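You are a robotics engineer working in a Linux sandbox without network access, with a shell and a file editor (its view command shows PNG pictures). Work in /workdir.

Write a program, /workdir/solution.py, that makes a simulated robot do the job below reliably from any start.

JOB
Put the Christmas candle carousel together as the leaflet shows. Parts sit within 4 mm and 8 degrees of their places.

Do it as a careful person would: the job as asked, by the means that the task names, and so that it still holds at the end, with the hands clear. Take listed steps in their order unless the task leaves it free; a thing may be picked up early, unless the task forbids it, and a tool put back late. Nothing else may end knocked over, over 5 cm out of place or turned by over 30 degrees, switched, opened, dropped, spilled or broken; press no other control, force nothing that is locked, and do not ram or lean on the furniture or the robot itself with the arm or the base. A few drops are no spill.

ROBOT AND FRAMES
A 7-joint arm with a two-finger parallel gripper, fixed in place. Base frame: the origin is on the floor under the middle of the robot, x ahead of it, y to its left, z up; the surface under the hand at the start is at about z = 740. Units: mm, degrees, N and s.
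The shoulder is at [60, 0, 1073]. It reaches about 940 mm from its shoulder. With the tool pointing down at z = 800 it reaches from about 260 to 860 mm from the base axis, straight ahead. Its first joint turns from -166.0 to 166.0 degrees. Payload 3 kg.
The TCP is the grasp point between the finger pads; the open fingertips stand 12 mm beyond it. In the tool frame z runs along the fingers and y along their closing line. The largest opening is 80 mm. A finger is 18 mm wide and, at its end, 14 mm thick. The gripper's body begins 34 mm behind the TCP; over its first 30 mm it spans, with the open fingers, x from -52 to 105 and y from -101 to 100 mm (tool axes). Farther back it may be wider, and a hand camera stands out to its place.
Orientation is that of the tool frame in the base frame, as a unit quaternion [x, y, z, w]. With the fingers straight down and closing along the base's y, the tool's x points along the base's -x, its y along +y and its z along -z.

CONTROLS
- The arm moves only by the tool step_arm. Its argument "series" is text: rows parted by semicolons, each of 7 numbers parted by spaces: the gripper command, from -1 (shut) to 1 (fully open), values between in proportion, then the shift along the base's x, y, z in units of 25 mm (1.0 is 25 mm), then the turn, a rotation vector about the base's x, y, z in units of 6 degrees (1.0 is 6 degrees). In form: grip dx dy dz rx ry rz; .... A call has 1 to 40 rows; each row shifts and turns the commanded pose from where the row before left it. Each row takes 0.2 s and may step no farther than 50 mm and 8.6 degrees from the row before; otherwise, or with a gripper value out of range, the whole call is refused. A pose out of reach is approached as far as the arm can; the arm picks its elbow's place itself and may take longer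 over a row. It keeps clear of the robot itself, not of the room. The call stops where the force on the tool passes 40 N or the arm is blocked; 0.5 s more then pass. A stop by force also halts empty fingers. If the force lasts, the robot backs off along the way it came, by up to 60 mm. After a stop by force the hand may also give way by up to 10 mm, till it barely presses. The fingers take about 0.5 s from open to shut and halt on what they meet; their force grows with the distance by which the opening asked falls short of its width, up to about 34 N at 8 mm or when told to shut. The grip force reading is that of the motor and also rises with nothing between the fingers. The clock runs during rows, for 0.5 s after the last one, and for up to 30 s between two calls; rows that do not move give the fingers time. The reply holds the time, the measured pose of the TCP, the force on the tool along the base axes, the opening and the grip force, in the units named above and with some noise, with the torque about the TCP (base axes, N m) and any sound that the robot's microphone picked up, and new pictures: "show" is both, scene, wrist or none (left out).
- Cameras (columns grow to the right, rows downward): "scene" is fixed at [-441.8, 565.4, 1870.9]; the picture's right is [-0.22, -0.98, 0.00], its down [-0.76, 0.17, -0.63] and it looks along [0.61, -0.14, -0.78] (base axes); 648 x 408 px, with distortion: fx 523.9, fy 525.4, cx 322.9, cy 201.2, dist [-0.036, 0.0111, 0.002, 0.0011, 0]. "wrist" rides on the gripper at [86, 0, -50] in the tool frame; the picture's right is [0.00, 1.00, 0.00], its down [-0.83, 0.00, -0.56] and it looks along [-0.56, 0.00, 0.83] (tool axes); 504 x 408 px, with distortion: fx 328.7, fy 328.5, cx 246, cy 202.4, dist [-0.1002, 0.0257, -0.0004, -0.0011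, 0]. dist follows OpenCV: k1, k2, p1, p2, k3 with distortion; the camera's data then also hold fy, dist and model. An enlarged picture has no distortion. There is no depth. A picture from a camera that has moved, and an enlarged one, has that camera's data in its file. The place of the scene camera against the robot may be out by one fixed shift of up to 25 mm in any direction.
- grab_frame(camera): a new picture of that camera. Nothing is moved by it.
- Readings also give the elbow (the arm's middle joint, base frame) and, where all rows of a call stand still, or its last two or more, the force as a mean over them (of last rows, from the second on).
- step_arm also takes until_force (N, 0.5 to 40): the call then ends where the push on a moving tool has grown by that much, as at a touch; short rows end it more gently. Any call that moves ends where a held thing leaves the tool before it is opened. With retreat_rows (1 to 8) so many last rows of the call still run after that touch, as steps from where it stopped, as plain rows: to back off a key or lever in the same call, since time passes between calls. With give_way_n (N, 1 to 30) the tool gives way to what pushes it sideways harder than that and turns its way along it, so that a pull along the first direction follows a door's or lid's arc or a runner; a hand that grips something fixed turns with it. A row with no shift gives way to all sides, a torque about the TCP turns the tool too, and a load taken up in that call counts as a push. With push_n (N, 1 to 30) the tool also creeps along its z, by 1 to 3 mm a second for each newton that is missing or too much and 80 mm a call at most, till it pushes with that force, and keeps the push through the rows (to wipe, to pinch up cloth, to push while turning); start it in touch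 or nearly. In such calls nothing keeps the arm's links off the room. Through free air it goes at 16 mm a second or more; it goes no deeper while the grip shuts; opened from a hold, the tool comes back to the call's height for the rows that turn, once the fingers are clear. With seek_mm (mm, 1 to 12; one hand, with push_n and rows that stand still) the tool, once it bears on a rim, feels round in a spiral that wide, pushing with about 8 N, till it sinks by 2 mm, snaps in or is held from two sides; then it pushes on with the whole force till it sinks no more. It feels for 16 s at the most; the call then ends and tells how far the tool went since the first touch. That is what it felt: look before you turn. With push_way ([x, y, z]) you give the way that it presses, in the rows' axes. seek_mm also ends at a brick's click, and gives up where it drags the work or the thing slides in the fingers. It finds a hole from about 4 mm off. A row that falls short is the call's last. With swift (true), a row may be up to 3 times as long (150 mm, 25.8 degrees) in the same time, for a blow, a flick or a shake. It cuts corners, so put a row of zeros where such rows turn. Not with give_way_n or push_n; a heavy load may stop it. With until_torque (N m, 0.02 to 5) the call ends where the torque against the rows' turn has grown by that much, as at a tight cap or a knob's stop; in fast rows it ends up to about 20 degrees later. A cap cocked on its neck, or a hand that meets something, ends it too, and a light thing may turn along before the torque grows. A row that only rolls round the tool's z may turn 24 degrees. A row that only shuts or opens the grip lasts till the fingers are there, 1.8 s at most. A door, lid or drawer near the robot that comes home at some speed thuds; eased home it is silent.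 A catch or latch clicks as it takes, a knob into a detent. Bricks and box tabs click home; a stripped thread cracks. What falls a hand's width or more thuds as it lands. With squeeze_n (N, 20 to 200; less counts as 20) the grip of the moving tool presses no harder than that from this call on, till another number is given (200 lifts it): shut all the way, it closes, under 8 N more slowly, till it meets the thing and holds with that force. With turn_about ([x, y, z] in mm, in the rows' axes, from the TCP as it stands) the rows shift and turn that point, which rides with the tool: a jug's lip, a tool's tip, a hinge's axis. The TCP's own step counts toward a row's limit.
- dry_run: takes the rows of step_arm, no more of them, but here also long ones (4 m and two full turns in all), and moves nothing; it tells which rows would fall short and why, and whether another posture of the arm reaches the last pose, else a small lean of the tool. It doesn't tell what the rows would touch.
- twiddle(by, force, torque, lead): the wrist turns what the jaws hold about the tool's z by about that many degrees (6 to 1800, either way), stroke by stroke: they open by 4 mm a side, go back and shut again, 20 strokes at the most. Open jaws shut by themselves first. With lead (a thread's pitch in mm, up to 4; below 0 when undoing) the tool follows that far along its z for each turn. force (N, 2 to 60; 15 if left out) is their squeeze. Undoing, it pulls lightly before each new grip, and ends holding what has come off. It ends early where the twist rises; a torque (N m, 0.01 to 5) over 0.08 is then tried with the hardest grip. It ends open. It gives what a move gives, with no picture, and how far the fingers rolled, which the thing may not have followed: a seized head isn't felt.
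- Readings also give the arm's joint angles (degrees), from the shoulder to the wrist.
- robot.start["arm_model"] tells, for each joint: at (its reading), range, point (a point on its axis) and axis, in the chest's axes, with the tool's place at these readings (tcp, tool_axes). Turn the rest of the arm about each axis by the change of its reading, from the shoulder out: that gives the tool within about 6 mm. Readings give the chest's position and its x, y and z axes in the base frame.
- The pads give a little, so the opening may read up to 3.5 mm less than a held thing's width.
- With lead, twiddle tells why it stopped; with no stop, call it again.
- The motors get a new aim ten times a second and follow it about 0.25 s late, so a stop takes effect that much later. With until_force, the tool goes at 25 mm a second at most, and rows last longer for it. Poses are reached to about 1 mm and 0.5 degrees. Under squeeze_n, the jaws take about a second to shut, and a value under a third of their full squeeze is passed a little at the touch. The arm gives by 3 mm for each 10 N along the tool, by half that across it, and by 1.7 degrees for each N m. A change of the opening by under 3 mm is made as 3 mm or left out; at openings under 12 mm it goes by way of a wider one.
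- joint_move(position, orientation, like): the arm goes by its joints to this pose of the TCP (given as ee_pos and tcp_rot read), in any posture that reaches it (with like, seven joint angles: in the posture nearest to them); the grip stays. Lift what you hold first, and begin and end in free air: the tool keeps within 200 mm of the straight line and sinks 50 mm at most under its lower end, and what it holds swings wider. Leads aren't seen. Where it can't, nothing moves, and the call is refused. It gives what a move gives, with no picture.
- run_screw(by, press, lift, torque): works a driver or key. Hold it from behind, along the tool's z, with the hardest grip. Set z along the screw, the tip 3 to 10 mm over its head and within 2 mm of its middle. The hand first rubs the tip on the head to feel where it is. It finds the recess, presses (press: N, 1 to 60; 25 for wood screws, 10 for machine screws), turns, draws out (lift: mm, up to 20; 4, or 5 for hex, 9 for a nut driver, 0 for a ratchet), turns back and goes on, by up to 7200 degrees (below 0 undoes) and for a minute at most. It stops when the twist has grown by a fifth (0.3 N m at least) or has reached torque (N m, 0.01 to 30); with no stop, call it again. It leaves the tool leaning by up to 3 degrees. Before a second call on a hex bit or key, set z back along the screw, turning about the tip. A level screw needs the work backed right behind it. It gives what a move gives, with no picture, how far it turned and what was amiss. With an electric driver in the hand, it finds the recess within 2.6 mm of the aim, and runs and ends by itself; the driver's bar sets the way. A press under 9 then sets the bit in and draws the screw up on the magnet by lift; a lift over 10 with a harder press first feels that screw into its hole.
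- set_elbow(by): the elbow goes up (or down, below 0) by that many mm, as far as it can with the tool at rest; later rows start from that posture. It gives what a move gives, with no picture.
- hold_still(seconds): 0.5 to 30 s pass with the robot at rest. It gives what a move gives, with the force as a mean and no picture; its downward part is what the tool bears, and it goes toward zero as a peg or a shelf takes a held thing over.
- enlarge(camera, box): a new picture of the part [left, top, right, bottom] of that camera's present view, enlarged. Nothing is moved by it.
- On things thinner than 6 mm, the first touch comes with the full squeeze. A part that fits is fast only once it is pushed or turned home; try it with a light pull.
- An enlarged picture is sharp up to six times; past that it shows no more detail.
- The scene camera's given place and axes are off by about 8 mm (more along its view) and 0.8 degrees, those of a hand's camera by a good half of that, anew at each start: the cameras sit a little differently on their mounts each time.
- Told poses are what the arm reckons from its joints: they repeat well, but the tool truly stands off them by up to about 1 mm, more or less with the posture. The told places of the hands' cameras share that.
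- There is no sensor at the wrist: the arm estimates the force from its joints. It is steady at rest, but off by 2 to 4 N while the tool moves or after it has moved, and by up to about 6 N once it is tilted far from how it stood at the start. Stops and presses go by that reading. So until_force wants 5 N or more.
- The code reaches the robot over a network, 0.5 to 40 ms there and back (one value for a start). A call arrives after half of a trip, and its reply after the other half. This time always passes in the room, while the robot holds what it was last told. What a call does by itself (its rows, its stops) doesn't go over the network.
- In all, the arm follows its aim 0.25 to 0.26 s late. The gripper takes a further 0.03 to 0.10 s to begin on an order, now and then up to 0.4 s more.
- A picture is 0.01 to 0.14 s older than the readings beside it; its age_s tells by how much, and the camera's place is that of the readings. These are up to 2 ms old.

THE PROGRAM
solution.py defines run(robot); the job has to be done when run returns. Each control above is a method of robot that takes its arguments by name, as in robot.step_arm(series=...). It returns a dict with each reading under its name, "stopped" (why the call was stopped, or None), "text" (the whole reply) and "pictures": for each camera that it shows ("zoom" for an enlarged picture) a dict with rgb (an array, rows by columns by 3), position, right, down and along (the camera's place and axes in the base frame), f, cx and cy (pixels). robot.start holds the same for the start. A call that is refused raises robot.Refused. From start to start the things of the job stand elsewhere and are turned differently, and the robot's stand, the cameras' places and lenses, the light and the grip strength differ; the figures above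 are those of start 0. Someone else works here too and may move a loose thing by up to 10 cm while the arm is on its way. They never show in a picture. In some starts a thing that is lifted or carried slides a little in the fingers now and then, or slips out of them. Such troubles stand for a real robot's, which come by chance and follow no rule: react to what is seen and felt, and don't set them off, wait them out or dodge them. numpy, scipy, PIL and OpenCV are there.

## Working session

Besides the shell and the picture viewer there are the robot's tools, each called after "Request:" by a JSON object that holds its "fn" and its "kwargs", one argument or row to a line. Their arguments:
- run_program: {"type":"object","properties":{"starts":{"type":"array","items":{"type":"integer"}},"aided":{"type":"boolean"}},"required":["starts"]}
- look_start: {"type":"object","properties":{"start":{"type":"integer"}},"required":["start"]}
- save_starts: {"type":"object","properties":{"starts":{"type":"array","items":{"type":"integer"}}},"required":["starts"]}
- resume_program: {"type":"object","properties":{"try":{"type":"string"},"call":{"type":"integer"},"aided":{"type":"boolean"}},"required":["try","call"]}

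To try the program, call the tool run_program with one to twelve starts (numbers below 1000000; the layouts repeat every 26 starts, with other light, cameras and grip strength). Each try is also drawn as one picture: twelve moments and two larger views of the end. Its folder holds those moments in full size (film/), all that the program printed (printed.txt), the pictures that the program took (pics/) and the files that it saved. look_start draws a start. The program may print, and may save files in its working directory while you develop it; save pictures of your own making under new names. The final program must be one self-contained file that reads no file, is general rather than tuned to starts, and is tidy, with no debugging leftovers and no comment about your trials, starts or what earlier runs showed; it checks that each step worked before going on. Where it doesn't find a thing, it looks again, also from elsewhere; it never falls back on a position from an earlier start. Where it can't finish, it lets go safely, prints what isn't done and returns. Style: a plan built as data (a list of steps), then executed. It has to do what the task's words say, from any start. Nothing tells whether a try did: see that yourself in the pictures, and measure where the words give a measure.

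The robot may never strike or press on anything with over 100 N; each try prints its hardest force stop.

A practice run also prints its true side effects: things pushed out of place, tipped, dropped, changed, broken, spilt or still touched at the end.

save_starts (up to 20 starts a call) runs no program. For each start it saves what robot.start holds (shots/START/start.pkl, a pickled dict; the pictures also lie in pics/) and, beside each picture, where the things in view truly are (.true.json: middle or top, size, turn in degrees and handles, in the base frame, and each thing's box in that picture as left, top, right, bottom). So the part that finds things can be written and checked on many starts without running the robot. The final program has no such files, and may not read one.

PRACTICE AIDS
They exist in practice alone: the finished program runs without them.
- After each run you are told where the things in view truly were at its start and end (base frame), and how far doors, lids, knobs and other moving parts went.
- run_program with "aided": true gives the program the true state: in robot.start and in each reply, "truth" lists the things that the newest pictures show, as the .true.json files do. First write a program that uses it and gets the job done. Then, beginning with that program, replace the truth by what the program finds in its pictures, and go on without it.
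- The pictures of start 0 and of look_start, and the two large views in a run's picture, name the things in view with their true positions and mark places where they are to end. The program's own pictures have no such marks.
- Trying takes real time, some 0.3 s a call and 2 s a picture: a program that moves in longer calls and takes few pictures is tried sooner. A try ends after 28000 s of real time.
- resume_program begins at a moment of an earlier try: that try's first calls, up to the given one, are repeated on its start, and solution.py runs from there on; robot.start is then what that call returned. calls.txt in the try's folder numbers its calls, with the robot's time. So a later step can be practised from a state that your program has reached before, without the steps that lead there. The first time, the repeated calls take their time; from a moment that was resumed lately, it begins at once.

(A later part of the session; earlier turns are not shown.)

View /workdir/pics/a.png

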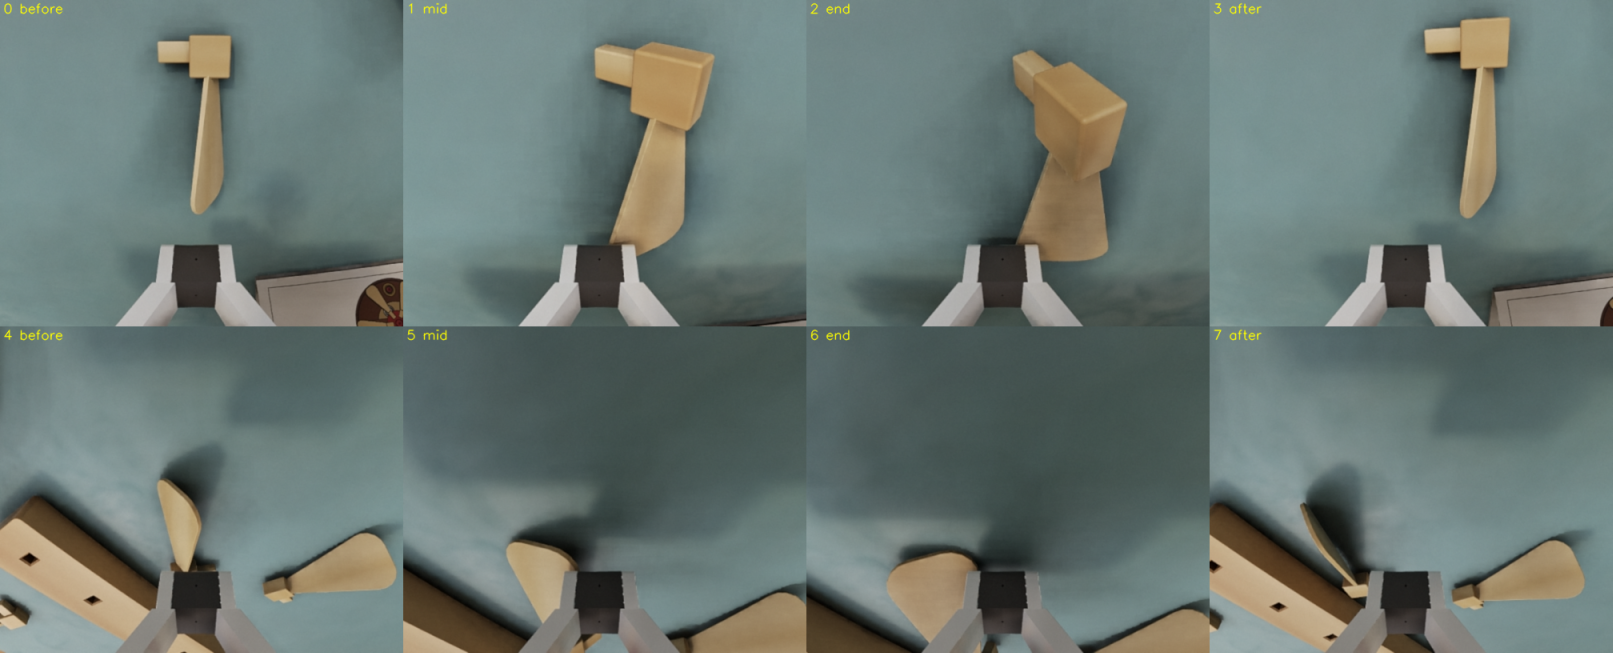

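```bash
cd /workdir; ls; ls dev runs; wc -l dev/*.py
```

```text
dev
pics
runs
shots
solution.py
start0
dev:
ba.py
cal1.pkl
g0.py
k_test.py
m_base.py
m_hand.py
m_parts.py
mont.py
rest.py
t.py
x0.py

runs:
003_start0
004_start1
005_start1
006_start1
007_start1
008_start0
009_start1
   45 dev/ba.py
  138 dev/g0.py
   19 dev/k_test.py
   20 dev/m_base.py
   24 dev/m_hand.py
   76 dev/m_parts.py
   15 dev/mont.py
   19 dev/rest.py
   17 dev/t.py
   70 dev/x0.py
  443 total
```

```bash
cd /workdir; cat dev/g0.py; cat dev/x0.py
```

```text
import numpy as np, cv2
from scipy.spatial.transform import Rotation as Rot

def unit(v):
    v = np.asarray(v, float)
    return v / np.linalg.norm(v)

def rot(axis, degrees):
    return Rot.from_rotvec(unit(axis) * np.radians(degrees)).as_matrix()

X, Y, Z = np.eye(3)

def frame(p=(0, 0, 0), R=None):
    T = np.eye(4); T[:3, 3] = p
    if R is not None: T[:3, :3] = R
    return T

def inv(T):
    return frame(-T[:3, :3].T @ T[:3, 3], T[:3, :3].T)

def apply(T, P):
    return np.asarray(P, float) @ T[:3, :3].T + T[:3, 3]

def nudge(d):
    return frame(d[:3], Rot.from_rotvec(d[3:6]).as_matrix())

class Lathe:
    def __init__(self, profile, at=(0, 0), rings=()):
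        self.profile = np.array(profile, float); self.at = np.array([*at, 0.]); self.rings = rings
    def edges(self, eye, step):
        eye = eye - self.at
        rho, az = np.hypot(*eye[:2]), np.arctan2(eye[1], eye[0])
        pr = self.profile; d = np.diff(pr, axis=0); L = np.hypot(*d.T)
        nrm = np.c_[d[:, 1], -d[:, 0]] / L[:, None]
        P, D, K = [], [], []
        for i in range(len(d)):
            if abs(nrm[i, 0]) < 0.05 or nrm[i,0]<0: continue
            n = int(L[i] / step + .63)
            if n == 0: continue
            rz = pr[i] + d[i] * ((np.arange(n) + .5) / n)[:, None]
            c = (pr[i, 0] - nrm[i, 1] * (eye[2] - pr[i, 1]) / nrm[i, 0]) / max(rho, 1e-6)
            for s in (-1, 1):
                a = az + s * np.arccos(np.clip(c, -1, 1)); e = np.array([np.cos(a), np.sin(a), 0])
                P.append(rz[:, :1] * e + rz[:, 1:] * Z); D.append(np.tile(d[i, 0] * e + d[i, 1] * Z, (n, 1))); K.append(np.full(n, abs(c) < 1))
        for i in range(1, len(pr) - 1):
            r, z = pr[i]; n = max(8, int(6.283 * r / step + .37))
            a = (np.arange(n) + .5) * 2 * np.pi / n
            front = nrm[i - 1:i + 1, :1] * (rho * np.cos(a - az) - r) + nrm[i - 1:i + 1, 1:] * (eye[2] - z) > 0
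            sharp = nrm[i - 1] @ nrm[i] < .8 or i in self.rings
            convex = d[i - 1, 0] * d[i, 1] - d[i - 1, 1] * d[i, 0] > 0
            P.append(np.c_[r * np.cos(a), r * np.sin(a), np.full(n, z)]); D.append(np.c_[-np.sin(a), np.cos(a), np.zeros(n)])
            K.append((front[0] ^ front[1]) & convex | front[0] & front[1] & sharp)
        return np.vstack(P) + self.at, np.vstack(D), np.concatenate(K)
    def inside(self, P):
        pr = self.profile; P = P - self.at
        r = np.hypot(P[..., 0], P[..., 1]); z = P[..., 2]
        out = np.zeros(r.shape, bool)
        near = (r < pr[:, 0].max()) & (z > pr[:, 1].min()) & (z < pr[:, 1].max())
        r, z = r[near], z[near]; odd = np.zeros(r.shape, bool)
        for (r0, z0), (r1, z1) in zip(pr[:-1], pr[1:]):
            if z0 != z1:
                odd ^= ((z0 > z) != (z1 > z)) & (r < r0 + (z - z0) * (r1 - r0) / (z1 - z0) - .25)
        out[near] = odd
        return out

class Prism:
    def __init__(self, outline, z0, z1, pose=np.eye(4)):
        self.xy = np.array(outline, float); self.z = (z0, z1); self.pose = pose
        d = np.roll(self.xy, -1, 0) - self.xy; self.len = np.hypot(*d.T); self.d = d
        self.n = np.c_[d[:, 1], -d[:, 0]] / self.len[:, None]; self.off = (self.n * self.xy).sum(1)
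    def edges(self, eye, step):
        eye = apply(inv(self.pose), eye); side = self.n @ eye[:2] > self.off
        cap = (eye[2] < self.z[0], eye[2] > self.z[1]); P, D, K = [], [], []
        def line(a, b, keep):
            n = max(1, int(np.linalg.norm(b - a) / step + .37))
            P.append(a + (b - a) * ((np.arange(n) + .5) / n)[:, None]); D.append(np.tile(b - a, (n, 1))); K.append(np.full(n, keep))
        for i, (a, d) in enumerate(zip(self.xy, self.d)):
            for z, c in zip(self.z, cap): line(np.r_[a, z], np.r_[a + d, z], side[i] or c)
            line(np.r_[a, self.z[0]], np.r_[a, self.z[1]], side[i] != side[i - 1] or side[i] and self.n[i] @ self.n[i - 1] < .6)
        return apply(self.pose, np.vstack(P)), np.vstack(D) @ self.pose[:3, :3].T, np.concatenate(K)
    def inside(self, P):
        P = apply(inv(self.pose), P)
        out = (P[..., 2] > self.z[0] + .2) & (P[..., 2] < self.z[1] - .2)
        out[out] = (P[out][:, :2] @ self.n.T < self.off - .2).all(1)
        return out

class Mark:
    def __init__(self, outline, z):
        self.P = np.c_[np.array(outline, float), np.full(len(outline), z)]
    def edges(self, eye, step):
        P, D = [], []
        for a, b in zip(self.P, np.roll(self.P, -1, 0)):
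            n = max(1, int(np.linalg.norm(b - a) / step + .37))
            P.append(a + (b - a) * ((np.arange(n) + .5) / n)[:, None]); D.append(np.tile(b - a, (n, 1)))
        P = np.vstack(P)
        return P, np.vstack(D), np.full(len(P), eye[2] > self.P[0, 2])
    def inside(self, P): return np.zeros(P.shape[:-1], bool)

def rect(x0, x1, y0, y1): return np.array([(x0, y0), (x1, y0), (x1, y1), (x0, y1)], float)
def circle(r, at=(0, 0), n=24, a0=0, a1=360):
    a = np.radians(np.linspace(a0, a1, n, endpoint=a1 - a0 < 360)); return np.c_[np.cos(a), np.sin(a)] * r + at

class View:
    def __init__(self, pic):
        self.told = frame(pic['position'], Rot.from_matrix(np.c_[pic['right'], pic['down'], pic['along']]).as_matrix())
        self.f, self.c = pic['f'], np.array([pic['cx'], pic['cy']]); rgb = np.ascontiguousarray(pic['rgb'])
        if 'dist' in pic:
            K = np.array([[self.f, 0, self.c[0]], [0, pic['fy'], self.c[1]], [0, 0, 1]]); N = K.copy(); N[1, 1] = self.f
            rgb = cv2.undistort(rgb, K, np.asarray(pic['dist'], float), None, N)
        self.rgb = rgb; self.fix = np.eye(4)
        self.soft = cv2.GaussianBlur(np.sqrt(rgb.astype(np.float32) + 8) * 20, (0, 0), .9)
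    @property
    def pose(self): return self.told @ self.fix
    def project(self, P):
        Q = apply(inv(self.pose), P); return Q[..., :2] / Q[..., 2:] * self.f + self.c
    def holds(self, uv, m=2):
        h, w = self.rgb.shape[:2]; return (uv[..., 0] > m) & (uv[..., 0] < w - 1 - m) & (uv[..., 1] > m) & (uv[..., 1] < h - 1 - m)
    def edge(self, uv, n, reach):
        s = np.arange(-reach - 1, reach + 1.01, .5); t = np.c_[-n[:, 1], n[:, 0]]
        prof = 0
        for k in (-1.5, 0, 1.5):
            G = (uv[:, None] + k * t[:, None] + s[None, :, None] * n[:, None]).astype(np.float32)
            prof = prof + cv2.remap(self.soft, G[..., 0], G[..., 1], cv2.INTER_CUBIC, borderMode=cv2.BORDER_REPLICATE) / 3
        g = np.linalg.norm(prof[:, 2:] - prof[:, :-2], axis=2); s = s[1:-1]
        peak = (g[:, 1:-1] >= g[:, :-2]) & (g[:, 1:-1] > g[:, 2:])
        sc = peak * g[:, 1:-1] / (g[:, 1:-1] + 12) * np.exp(-.5 * (s[1:-1] / (.7 * reach)) ** 2)
        j = sc.argmax(1) + 1; i = np.arange(len(j)); a, b, c = g[i, j - 1], g[i, j], g[i, j + 1]
        off = s[j] + .25 * (a - c) / np.minimum(a - 2 * b + c, -1e-6)
        return off, b * (sc.max(1) > 0)

def contour(solids, eye, step):
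    P, D, K = map(np.concatenate, zip(*[s.edges(eye, step) for s in solids])); return P, D, K

def hidden(solids, P, eye):
    u = eye - P; u /= np.linalg.norm(u, axis=1)[:, None]
    t = np.r_[np.arange(.6, 12, 1.), np.arange(12, 130, 2.)]
    Q = P[:, None] + u[:, None] * t[None, :, None]
    return np.any([s.inside(Q).any(1) for s in solids], 0)
import numpy as np, pickle
from scipy.spatial.transform import Rotation as Rot
CAM_P=np.array([86.,0,-50]); 
def unit(v): v=np.asarray(v,float); return v/np.linalg.norm(v)
ca=np.radians(34.2)
CAM_R=np.array([[0,1,0],[-np.cos(ca),0,-np.sin(ca)],[-np.sin(ca),0,np.cos(ca)]]).T
class Arm:
    def __init__(s,robot):
        s.robot=robot; s.r=robot.start; s.grip=1.0 if s.r['opening']>75 else -1.0; s.shots=[]; s.cp=s.p; s.cR=s.R
    @property
    def p(s): return np.array(s.r['ee_pos'],float)
    @property
    def R(s): return Rot.from_quat(s.r['tcp_rot']).as_matrix()
    def rows(s,p,R,speed=45,turn=8,p0=None,R0=None):
        p0=s.cp if p0 is None else p0; R0=s.cR if R0 is None else R0
        d=np.asarray(p,float)-p0; w=np.degrees(Rot.from_matrix(R@R0.T).as_rotvec())
        n=int(max(1,np.ceil(np.linalg.norm(d)/speed),np.ceil(np.linalg.norm(w)/turn)))
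        return [[s.grip,*(d/n/25),*(w/n/6)]]*n
    def step(s,rows,**k):
        for i in range(0,len(rows),40):
            s.r=s.robot.step_arm(series='; '.join(' '.join(f'{x:.4f}' for x in r) for r in rows[i:i+40]),**k)
            for r in rows[i:i+40]: s.cp=s.cp+np.array(r[1:4])*25; s.cR=Rot.from_rotvec(np.radians(6*np.array(r[4:]))).as_matrix()@s.cR
            if s.r['stopped'] or np.linalg.norm(s.cp-s.p)>3: s.cp=s.p; s.cR=s.R
            if s.r['stopped']: print('STOP',s.r['stopped']); break
        return s.r
    def go(s,p,R,speed=45,turn=8,**k):
        s.step(s.rows(p,R,speed,turn),**k)
        e=s.p-p; a=np.degrees(Rot.from_matrix(s.R@R.T).magnitude())
        if np.linalg.norm(e)>1.5 or a>1: print('off',np.round(e,1),round(a,1),s.r['joint angles'])
    def jgo(s,p,R,like=None):
        k={} if like is None else dict(like=list(like))
        s.r=s.robot.joint_move(position=list(map(float,p)),orientation=list(Rot.from_matrix(R).as_quat()),**k); s.cp=np.array(p,float); s.cR=R
    def setgrip(s,mm,**k):
        s.grip=float(np.clip(mm/40-1,-1,1)); return s.step([[s.grip,0,0,0,0,0,0]],**k)
    def snap(s,tag,box=None,camera='wrist'):
        if box is None:
            r=s.robot.grab_frame(camera=camera); pic=r['pictures'][camera]
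        else:
            r=s.robot.enlarge(camera=camera,box=[int(round(b)) for b in box]); pic=r['pictures']['zoom']
        s.shots.append(dict(tag=tag,pic=pic,p=s.p,R=s.R,opening=s.r['opening'],joints=s.r['joint angles'],truth=r.get('truth')))
        return pic
    def save(s,name='shots.pkl'): pickle.dump(s.shots,open(name,'wb'))
def view_pose(T,az,el,dist):
    """camera looks at T along azimuth az, el degrees off straight down"""
    a,e=np.radians(az),np.radians(el)
    along=np.array([np.cos(a)*np.sin(e),np.sin(a)*np.sin(e),-np.cos(e)])
    right=np.array([-np.sin(a),np.cos(a),0]); down=np.cross(along,right)
    R=np.c_[right,down,along]@CAM_R.T
    return np.asarray(T)-along*dist-R@CAM_P,R
def cbox(z,c=(246,202)): return [c[0]-252/z,c[1]-204/z,c[0]+252/z,c[1]+204/z]
def down(az):
    return view_pose([0,0,0],az,34.2,1)[1]

def path(A,pts,step=3,hold=0,**k):
    rows=[];p0=A.cp
    for p in pts: rows+=A.rows(p,A.cR,step,p0=p0); p0=np.array(p,float)
    return A.step(rows+[[A.grip,0,0,0,0,0,0]]*hold,**k)
def vanes(A,near):
    r=A.robot.grab_frame(camera='wrist')
    t=min((t for t in r['truth'] if t['name']=='fan vane'),key=lambda t:np.hypot(*(np.array(t['centre'][:2])-near[:2])))
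    return t['centre'],t['yaw'],t['tilt']
half=[(11,5.3),(68.9,18.9),(75,17.85),(79.5,14.2),(82,8.6)]
out=np.array([(a,-b) for a,b in half]+half[::-1])
BL=np.vstack([apply(frame([0,0,10],rot(X,28)),np.c_[out,np.full(len(out),t)]) for t in (-1.2,1.2)])
box=lambda x0,x1,y,z0,z1:np.array([(x,yy,z) for x in(x0,x1) for yy in(-y,y) for z in(z0,z1)])
VP=np.vstack([BL,box(-7,11,4.7,0,18),box(-4.4,4.4,2.8,-14,0)])
COM=np.array([29.8,0,8.2])
def rest(roll):
    h,p=min((-((VP-COM)@(rot(Y,p)@rot(X,roll)).T)[:,2].min(),p) for p in np.arange(-15,20,.25))
    R=rot(Y,p)@rot(X,roll); return frame([0,0,-(VP@R.T)[:,2].min()],R)
```

View /workdir/start0/pics/000_scene.png

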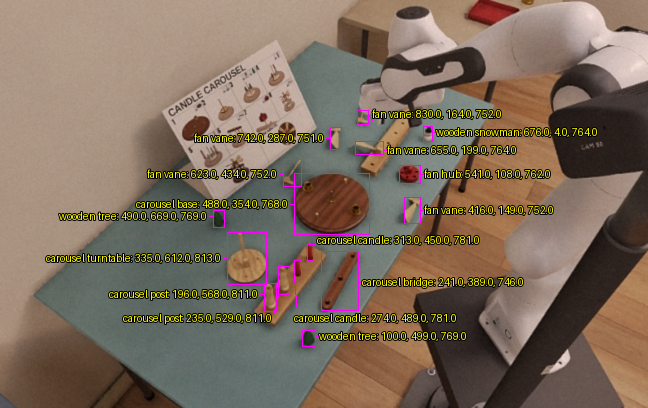

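View /workdir/start0/pics/000_wrist.png

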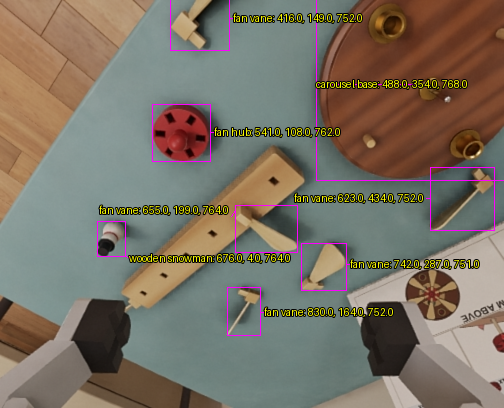

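```bash
cd /workdir; cat dev/m_parts.py dev/m_base.py dev/m_hand.py dev/k_test.py dev/mont.py dev/t.py; ls runs/009_start1 runs/009_start1/film; ls shots/1 shots/1/pics; cat shots/1/pics/*scene.true.json | head -c 2500
```

```text
from ba import *
S=pickle.load(open('/workdir/runs/005_start1/shots.pkl','rb'))
fix=camfix(pickle.load(open('/workdir/dev/cal1.pkl','rb')))
IM=[]
def fit(name,idx,mk,x,first,show,step=1.0,fixed=()):
    V=[View(S[i]['pic']) for i in idx]; print(name)
    x,ims=ba(V,lambda x:(mk(x),fix),x,first,sched=(16,12,8,6),step=step,verbose=False,wob=2)
    x,ims=ba(V,lambda x:(mk(x),fix),x,[k for k in x if k not in fixed],sched=(8,6,5,4,3,2,2),step=step,wob=2)
    IM.extend(ims[i][::-1,::-1] for i in show); return x
def L(x,names,**k):
    return Lathe([tuple(x[a] if isinstance(a,str) else a for a in p) for p in names],**k)
which=sys.argv[1:]
if 'a' in which:
  fit('tree',[14,15],lambda x:[([L(x,[(0,0),('r0',0),('r0','z1'),('r1','z1'),('r2','z2'),('r3','z2'),('r4','z3'),('r5','z3'),('r6','z4'),(0,'z4')])],pose(x))],
    dict(x=738,y=408,r0=10,z1=9.5,r1=14.5,r2=8,z2=26,r3=11.5,r4=5,z3=42,r5=7.6,r6=.8,z4=58),['x','y'],[1])
  def snow(x):
    a=np.radians(np.linspace(-55,50,8)); b=np.radians(np.linspace(-30,45,6))
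    pr=[(0,0),*np.c_[x['R']*np.cos(a),x['zc']+x['R']*np.sin(a)]]
    pr+=[(x['rs'],x['zs']),*np.c_[x['r']*np.cos(b),x['zh']+x['r']*np.sin(b)][1:],(x['rb'],x['z1']),(x['rb'],x['z2']),(x['rh'],x['z2']),(x['rh2'],x['z3']),(0,x['z3'])]
    return [([Lathe(pr)],pose(x))]
  fit('snow',[25,26],snow,dict(x=319,y=45,R=13,zc=11,rs=9.5,zs=22.5,r=9.3,zh=28,rb=10,z1=35,z2=37,rh=6.5,rh2=6.5,z3=49),['x','y'],[1])
  def post(x):
    so=[L(x,[(0,0),('r0',0),('r0','b0'),('r0','b1'),('r0','z1'),('r1','z2'),('r2','z3'),('r2b',52),('r3','z4'),('r4','z5'),('r4','z6'),('r5','z6'),('r5','z7'),('r6','z8'),(0,'z8')],rings=(2,3))]
    return [(so,pose(x)),(so,frame([x['x2'],x['y2'],x['z']]))]
  fit('post',[16,17,18,19],post,dict(x=451,y=362,x2=436,y2=309,z=759,r0=11,b0=7,b1=12,z1=19,r1=7.7,z2=23,r2=9.3,z3=38,r2b=8.7,r3=7.2,z4=72,r4=9.25,z5=76,z6=91,r5=4,z7=102.8,r6=2.8,z8=104),['x','y','x2','y2'],[1],fixed=('z',))
  fit('candle',[20,21],lambda x:[([L(x,[(0,14),('r',14),('r','z1'),('r1','z2'),(.5,'z2'),(.5,'z3'),(0,'z3')])],pose(x))],dict(x=406,y=203,z=746,r=7,z1=58,r1=1.5,z2=66,z3=70),['x','y'],[0],fixed=('z',))
  def turn(x):
    so=[L(x,[(0,0),('R',0),('R','b0'),('R','b1'),('R','h'),('rb','h'),('rb','z1'),('rs','z2'),('rs','z3'),('rt','z4'),(0,'z4')],rings=(2,3))]
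    for k in range(3):
        a=np.radians(120*k); so.append(L(x,[(0,'h'),('pr','h'),('pr','p1'),('pt','p2'),(0,'p2')],at=(x['pd']*np.cos(a),x['pd']*np.sin(a))))
    return [(so,pose(x))]
  fit('turn',[9,10,11,13],turn,dict(x=611,y=246,yaw=14+90+90,R=50,b0=1.2,b1=6.8,h=8,rb=8,z1=36,rs=4.5,z2=40,z3=145.5,rt=3,z4=147,pr=2.8,p1=16,pt=2,p2=17,pd=33),['x','y','yaw'],[1,2])
  def hub(x):
    so=[L(x,[(0,0),('R',0),('R','h'),('rk','h'),('rk','z1'),('r1','z2'),('r2','z3'),('r3','z4'),(0,'z4')])]
    for k in range(6):
        Rk=rot(Z,60*k)[:2,:2]
        so+=[Mark(rect(x['sc']-x['a'],x['sc']+x['a'],-x['b'],x['b'])@Rk.T,x['h']),Mark(rect(x['sc']-x['a2'],x['sc']+x['a2'],-x['b2'],x['b2'])@Rk.T,x['h2'])]
    return [(so,pose(x))]
  fit('hub',[27,28,29],hub,dict(x=387,y=-366,yaw=177,R=29,h=18,rk=8,z1=31,r1=9.5,z2=35,r2=8.3,z3=40,r3=2.5,z4=45,sc=21,a=5.7,b=4.6,a2=4.5,b2=3.4,h2=16.8),['x','y','yaw'],[1,2])
  mont(IM,4,'/workdir/pics/b.png',.5)
if 'b' in which:
  def vane(x):
    half=[(x['x0'],x['w0']),(x['x1'],x['w1']),(x['x2'],x['w2']),(x['x3'],x['w3']),(x['x4'],x['w4'])]
    out=[(a,-b) for a,b in half]+half[::-1]
    so=[Prism(rect(x['bx0'],x['bx1'],-x['by'],x['by']),0,x['bz']),Prism(rect(-x['tx'],x['tx'],-x['ty'],x['ty']),-x['tz'],0),
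        Prism(out,-x['t'],x['t'],frame([0,x['yc'],x['zc']],rot(X,x['pit'])))]
    return so
  V=[View(S[i]['pic']) for i in range(30,38)]
  mk=lambda x:([(vane(x),pose(x,'a')),(vane(x),pose(x,'b'))],fix)
  x=dict(x0=7.5,w0=6,x1=66,w1=18.5,x2=73,w2=18,x3=79,w3=13,x4=81.5,w4=6,bx0=-7.5,bx1=7.5,by=5,bz=16,tx=4,ty=2.7,tz=13,t=1.5,yc=0,zc=10,pit=30)
  for p,c,yaw,roll in (('a',[559,-224,751],55,-80),('b',[620,-320,752],-4,-90)):
    R=rot(Z,yaw)@rot(Y,-9.5)@rot(X,roll); o=np.array(c)-R@[37,0,4]
    x.update({p+'x':o[0],p+'y':o[1],p+'z':o[2],p+'yaw':yaw,p+'pitch':-9.5,p+'roll':roll})
  x['by_']=0
  def mk(x):
    y=dict(x); y['by']=x['bw']; y['bz']=x['bh']
    return [(vane(y),pose(x,'a')),(vane(y),pose(x,'b'))],fix
  x['bw']=5;x['bh']=16; del x['by_']
  ps=[p+k for p in 'ab' for k in ('x','y','z','yaw','pitch','roll')]
  x,ims=ba(V,mk,x,ps,sched=(24,16,12,10,8,6),step=1,wob=2,verbose=False)
  x,ims=ba(V,mk,x,[k for k in x if k not in('x0',)],sched=(10,8,6,5,4,3,3,2,2),step=1,wob=2)
  mont([i[::-1,::-1] for i in ims],4,'/workdir/pics/b.png',.5)
  def bridge(x):
    out=np.vstack([circle(x['w'],(x['l'],0),9,-90,90),circle(x['w'],(-x['l'],0),9,90,270)])
    return [([Prism(out,0,x['h'])]+[Mark(circle(x[r],(s*x['d'],0)),x['h']) for s,r in ((-1,'re'),(0,'rc'),(1,'re'))]+[Mark(circle(x[r],(s*x['d'],0)),x['h2']) for s,r in ((-1,'ie'),(0,'ic'),(1,'ie'))],pose(x))]
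  fit('bridge',[22,23,24],bridge,dict(x=303,y=290,yaw=109,w=14,l=76,h=12,d=74,re=7,rc=7.5,ie=4.6,ic=5.3,h2=12.001),['x','y','yaw'],[0],fixed=('h2',))
  fit('prack',[16,17,20,21],lambda x:[([Prism(rect(-x['a'],x['a'],-x['b'],x['b']),0,x['h'])],pose(x))],dict(x=429,y=282,yaw=-106,a=112,b=29,h=19),['x','y','yaw','a','b'],[3],step=3)
  S=pickle.load(open('/workdir/runs/006_start1/shots.pkl','rb'))
  from ba import View
  v=View(S[24]['pic']); v.fix=fix
  def bp(u,z): 
    u=np.array([504-1,408-1])-np.array(u)/.9; d=v.pose[:3,:3]@np.r_[(u-v.c)/v.f,1]; return v.pose[:3,3]+d*(z-v.pose[2,3])/d[2]
  a,b=bp((589-453.6,599-367.2),760),bp((783-453.6,487-367.2),760); print(a,b,np.linalg.norm(a-b)/5)
  c=(a+b)/2
  fit('vrack',[24,25,26],lambda x:[([Prism(rect(-x['a'],x['a'],-x['b'],x['b']),0,x['h'])]+[Mark(rect(k*x['d']-x['sa'],k*x['d']+x['sa'],-x['sb'],x['sb']),x['h']) for k in np.arange(6)-2.5],pose(x))],dict(x=c[0],y=c[1],yaw=np.degrees(np.arctan2(*(b-a)[1::-1])),a=148,b=23,h=19,d=46,sa=4.3,sb=5.8),['x','y','yaw','a','b','d'],[0,2],step=2)
  mont(IM,4,'/workdir/pics/a.png',.5)
from ba import *
S=pickle.load(open('/workdir/runs/004_start1/shots.pkl','rb'))
V=[View(s['pic']) for s in S[:11]]
S=pickle.load(open('/workdir/runs/006_start1/shots.pkl','rb'))
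V+=[View(s['pic']) for s in S[:24]]
def make(x):
    g=lambda k:x[k]
    h=g('h')
    so=[Lathe([(0,0),(g('R'),0),(g('R'),g('h0')),(g('R1')+1,g('h1')),(g('R1'),g('h1')),(g('R1'),h),(0,h)]),
        Lathe([(0,h),(g('wr'),h),(g('wr'),h+g('wh')),(g('pr'),h+g('wh')),(g('pr'),g('ph')-1),(g('pr')-1,g('ph')),(0,g('ph'))])]
    for s in (-1,1):
        so.append(Lathe([(0,h),(g('gr'),h),(g('gr'),g('gh')-1.2),(g('gr')-1.2,g('gh')),(0,g('gh'))],(s*g('gx'),0)))
        so.append(Lathe([(0,h),(g('fr'),h),(g('fr'),h+g('fh')),(g('cr'),h+g('f2')),(g('cr'),g('ch')),(g('ci'),g('ch')),(g('cj'),g('ch')-g('cd')),(g('cj'),g('cb')),(0,g('cb'))],(0,s*g('cy')),rings=(5,6)))
    return [(so,pose(x))],camfix(x)
x=dict(x=477.8,y=-4.6,yaw=-12.15,R=104.7,R1=99,h0=12,h1=14,h=20,wr=10,wh=2,pr=2.5,ph=57,gr=4.15,gh=36.5,gx=74,fr=16,fh=1.8,f2=3,cr=10.2,ci=8.6,cj=7.4,cd=1.2,cb=23,ch=38,cy=78,c0=.4,c1=-1,c2=-5.5,c3=-.1,c4=0,c5=.05)
cam=[f'c{i}' for i in range(6)]
x,ims=ba(V,make,x,['x','y','yaw','ch','gh','R','R1','h']+cam,sched=(6,5,4,4),step=1.5,prior=dict(c3=.5,c4=.5,c5=.5))
x,ims=ba(V,make,x,[k for k in x if k not in ('gx','cy')],sched=(4,4,3,3,2,2),step=1.5,prior=dict(c3=.5,c4=.5,c5=.5))
pickle.dump(x,open('/workdir/dev/cal1.pkl','wb'))
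mont([ims[i][100:750,200:800] for i in (12,15,19)],3,'/workdir/pics/a.png',1)
from ba import *
S=pickle.load(open('/workdir/runs/007_start1/shots.pkl','rb'))
ims=[]
for i,ax,off in ((0,0,0),(3,1,0)):
    s=S[i]; v=View(s['pic']); T=frame(s['p'],s['R']); k=3
    a,z=np.meshgrid(np.arange(-140,140,1/k),np.arange(-270,30,1/k))
    P=np.zeros(a.shape+(3,)); P[...,ax]=a; P[...,2]=z
    uv=v.project(apply(T,P)).astype(np.float32); im=cv2.remap(v.rgb,uv[...,0],uv[...,1],cv2.INTER_CUBIC)
    for g in range(-140,140,20): cv2.line(im,((g+140)*k,0),((g+140)*k,900),(0,0,255) if g else (255,0,0),1); cv2.putText(im,str(g),((g+140)*k+2,12),0,.4,(255,255,0))
    for g in range(-260,30,20): cv2.line(im,(0,(g+270)*k),(900,(g+270)*k),(0,0,255) if g else (255,0,0),1); cv2.putText(im,str(g),(2,(g+270)*k-2),0,.4,(255,255,0))
    ims.append(im)
mont(ims,2,'/workdir/pics/a.png')
fix=camfix(pickle.load(open('/workdir/dev/cal1.pkl','rb')))
def ray(pic,u):
    K=np.array([[pic['f'],0,pic['cx']],[0,pic['fy'],pic['cy']],[0,0,1]]); n=cv2.undistortPoints(np.array([[u]],float),K,pic['dist'])[0,0]
    v=View(pic); v.fix=fix; return v.pose[:3,3],unit(v.pose[:3,:3]@np.r_[n,1])
def tri(obs):
    A=0;b=0
    for i,u in obs:
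        o,d=ray(S[i]['pic'],u); M=np.eye(3)-np.outer(d,d); A=A+M; b=b+M@o
    return np.linalg.solve(A,b)
o={4:(648,411),5:(1296,411),6:(0,822)}
C=[tri([(i,np.array(u)-o[i]) for i,u in ob]) for ob in ([(4,(776,582)),(5,(1452,603)),(6,(124,915))],[(4,(1014,520)),(5,(1634,456)),(6,(365,987))],[(4,(1078,713)),(5,(1753,670)),(6,(346,1159))],[(4,(781,760)),(5,(1501,754)),(6,(69,1124))])]
print(np.round(C)); print([np.linalg.norm(C[i]-C[i-1]).round() for i in range(4)])
import pickle, numpy as np
from g0 import *
d=pickle.load(open('/workdir/shots/1/start.pkl','rb')); m=d['arm_model']
print(m)
def fk(q):
    T=np.eye(4)
    for a,p,ax,qq in zip(m['at'],m['point'],m['axis'],q):
        R=rot(ax,qq-a); T=T@frame(np.array(p)-R@p,R)
    return frame(d['chest position'])@T@frame(m['tcp'],np.array(m['tool_axes']).T)
S=pickle.load(open('/workdir/runs/005_start1/shots.pkl','rb'))
E=[];M=[]
for s in S:
    T=fk(s['joints']); E.append(np.r_[T[:3,3]-s['p'],np.degrees(Rot.from_matrix(T[:3,:3].T@s['R']).as_rotvec())])
    C=inv(frame(s['p'],s['R']))@View(s['pic']).told; M.append(np.r_[C[:3,3],np.degrees(Rot.from_matrix(C[:3,:3]).as_rotvec())])
print(np.abs(E).max(0).round(2)); print(np.mean(M,0).round(3),np.std(M,0).round(3)); print(Rot.from_rotvec(np.radians(np.mean(M,0)[3:])).as_matrix().round(4))
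for i in range(0,40,4):
    d=pickle.load(open(f'/workdir/shots/{i}/start.pkl','rb')); w=d['pictures']['wrist']
    C=inv(frame(d['ee_pos'],Rot.from_quat(d['tcp_rot']).as_matrix()))@View(w).told
    print(i,C[:3,3].round(1),C[:3,2].round(3),w['f'],w['cx'],w['cy'],w['dist'],w['rgb'].shape,d['pictures']['scene']['rgb'].shape)
import numpy as np, pickle, cv2, sys
def mont(ims,cols,path,scale=1.0,labels=None):
    h=max(i.shape[0] for i in ims); w=max(i.shape[1] for i in ims)
    rows=(len(ims)+cols-1)//cols
    out=np.zeros((rows*h,cols*w,3),np.uint8)
    for k,i in enumerate(ims):
        i=np.ascontiguousarray(i).copy()
        if labels: cv2.putText(i,str(labels[k]),(4,16),0,0.55,(255,255,0),1,cv2.LINE_AA)
        out[k//cols*h:k//cols*h+i.shape[0],k%cols*w:k%cols*w+i.shape[1]]=i
    if scale!=1: out=cv2.resize(out,None,fx=scale,fy=scale,interpolation=cv2.INTER_AREA if scale<1 else cv2.INTER_CUBIC)
    cv2.imwrite(path,out[...,::-1])
if __name__=='__main__':
    S=pickle.load(open(sys.argv[1],'rb'))
    idx=eval(sys.argv[2]); 
    mont([S[i]['pic']['rgb'] for i in idx],int(sys.argv[3]),'/workdir/pics/a.png',float(sys.argv[4]) if len(sys.argv)>4 else 1,[f"{i} {S[i]['tag']}" for i in idx])
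def run(robot):
    np.set_printoptions(suppress=True,precision=1,linewidth=200)
    A=Arm(robot); A.setgrip(0)
    for o,yaw,roll0,end in (([582.81,-320.13,740],-3.9,-90,-22),([539.28,-255.83,740],54.6,-80,-26)):
        F=frame(o,rot(Z,yaw)); pts=[]
        lo=apply(frame([0,0,10],rot(X,28)),[68.9,18.9,-1.2]); up=apply(frame([0,0,10],rot(X,28)),[68.9,-18.9,1.2])
        y0=apply(rest(roll0),lo)[1]
        for roll in np.linspace(roll0,end,12):
            T=rest(roll); e=apply(T,up); e[1]+=y0-apply(T,lo)[1]; pts.append(apply(F,e)+[0,0,12])
        print(np.round(apply(inv(F),np.array(pts))-[0,0,12],1).tolist())
        R=down(yaw+180) if yaw>20 else down(yaw)
        A.go(A.cp*[1,1,0]+[0,0,950],A.cR); A.jgo(pts[0]*[1,1,0]+[0,0,950],R,like=[-30,0,0,130,0,50,0]); A.go(pts[0]+[0,0,30],R)
        A.snap('before'); print(vanes(A,o))
        path(A,[pts[0]+[0,0,2]],10); path(A,pts[:7],2.5); A.snap('mid'); print(vanes(A,o))
        path(A,pts[7:],2); A.snap('end'); print(vanes(A,o),A.r['ft_force'])
        path(A,[pts[-1]+[0,0,5]],.5); path(A,[pts[-1]+[0,0,50]],10); A.snap('after'); print(vanes(A,o))
    A.save()
runs/009_start1:
calls.txt
film
film.png
pics
printed.txt
shots.pkl
solution.py

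runs/009_start1/film:
00_0s.png
01_6s.png
02_6s.png
03_12s.png
04_12s.png
05_18s.png
06_18s.png
07_24s.png
08_24s.png
09_31s.png
10_31s.png
11_35s.png
shots/1:
pics
start.pkl

shots/1/pics:
000_scene.json
000_scene.png
000_scene.true.json
000_wrist.json
000_wrist.png
000_wrist.true.json
{"time_s": 0.0, "things": [{"name": "carousel base", "centre": [478.0, -5.0, 768.0], "size": [210.0, 210.0, 57.0], "yaw": -12.0, "tilt": 0, "foot_top_z": [740.0, 797.0], "box": [272, 192, 335, 248]}, {"name": "carousel turntable", "centre": [611.0, 246.0, 813.0], "size": [100.0, 100.0, 147.0], "yaw": 14.0, "tilt": 0, "foot_top_z": [740.0, 887.0], "box": [274, 128, 301, 168]}, {"name": "wooden tree", "centre": [486.0, 465.0, 769.0], "size": [29.0, 29.0, 58.0], "yaw": 29.0, "tilt": 0, "foot_top_z": [740.0, 798.0], "box": [224, 132, 232, 145]}, {"name": "wooden tree", "centre": [738.0, 408.0, 769.0], "size": [29.0, 29.0, 58.0], "yaw": 79.0, "tilt": 0, "foot_top_z": [740.0, 798.0], "box": [284, 109, 291, 123]}, {"name": "wooden snowman", "centre": [319.0, 45.0, 764.0], "size": [26.0, 26.0, 49.0], "yaw": -54.0, "tilt": 0, "foot_top_z": [740.0, 789.0], "box": [251, 228, 260, 240]}, {"name": "carousel post", "centre": [451.0, 362.0, 811.0], "size": [22.0, 22.0, 104.0], "yaw": -106.0, "tilt": 0, "foot_top_z": [759.0, 863.0], "box": [226, 138, 234, 161]}, {"name": "carousel candle", "centre": [421.0, 255.0, 781.0], "size": [14.0, 14.0, 70.0], "yaw": -106.0, "tilt": 0, "foot_top_z": [746.0, 816.0], "box": [240, 169, 246, 181]}, {"name": "carousel post", "centre": [436.0, 309.0, 811.0], "size": [22.0, 22.0, 104.0], "yaw": -106.0, "tilt": 0, "foot_top_z": [759.0, 863.0], "box": [231, 148, 242, 171]}, {"name": "carousel candle", "centre": [406.0, 203.0, 781.0], "size": [14.0, 14.0, 70.0], "yaw": -106.0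, "tilt": 0, "foot_top_z": [746.0, 816.0], "box": [244, 180, 252, 193]}, {"name": "carousel bridge", "centre": [303.0, 290.0, 746.0], "size": [180.0, 28.0, 12.0], "yaw": 109.0, "tilt": 0, "foot_top_z": [740.0, 752.0], "box": [190, 181, 233, 207]}, {"name": "fan hub", "centre": [387.0, -366.0, 762.0], "size": [58.0, 57.0, 45.0], "yaw": 177.0, "tilt": 0, "foot_top_z": [740.0, 785.0], "box": [351, 306, 372, 329]}, {"name": "fan vane", "centre": [332.0, -199.0, 752.0], "size": [89.0, 34.0, 34.0], "yaw": 162.0, "tilt": 89, "foot_top_z": [728.0, 776.0], "box": [295, 278, 324, 298]}, {"name": "fan vane", "centre": [678.0, 116.0, 752.0], "size": [89.0, 34.0, 34.0], "yaw": 43.0, "tilt": 90, "foot_top_z": [728.0, 776.0], "box": [319, 155, 328, 177]}, {"name": "fan vane", "centre": [559.0, -224.0, 751.0], "size": [89.0, 34.0, 34.0], "yaw": 55.0, "tilt": 80, "foot_top_z": [726.0, 776.0], "box": [360, 233, 376, 261]}, {"name": "fan vane", "centre": [356.0, -453.0, 751.0], "size": [89.
```

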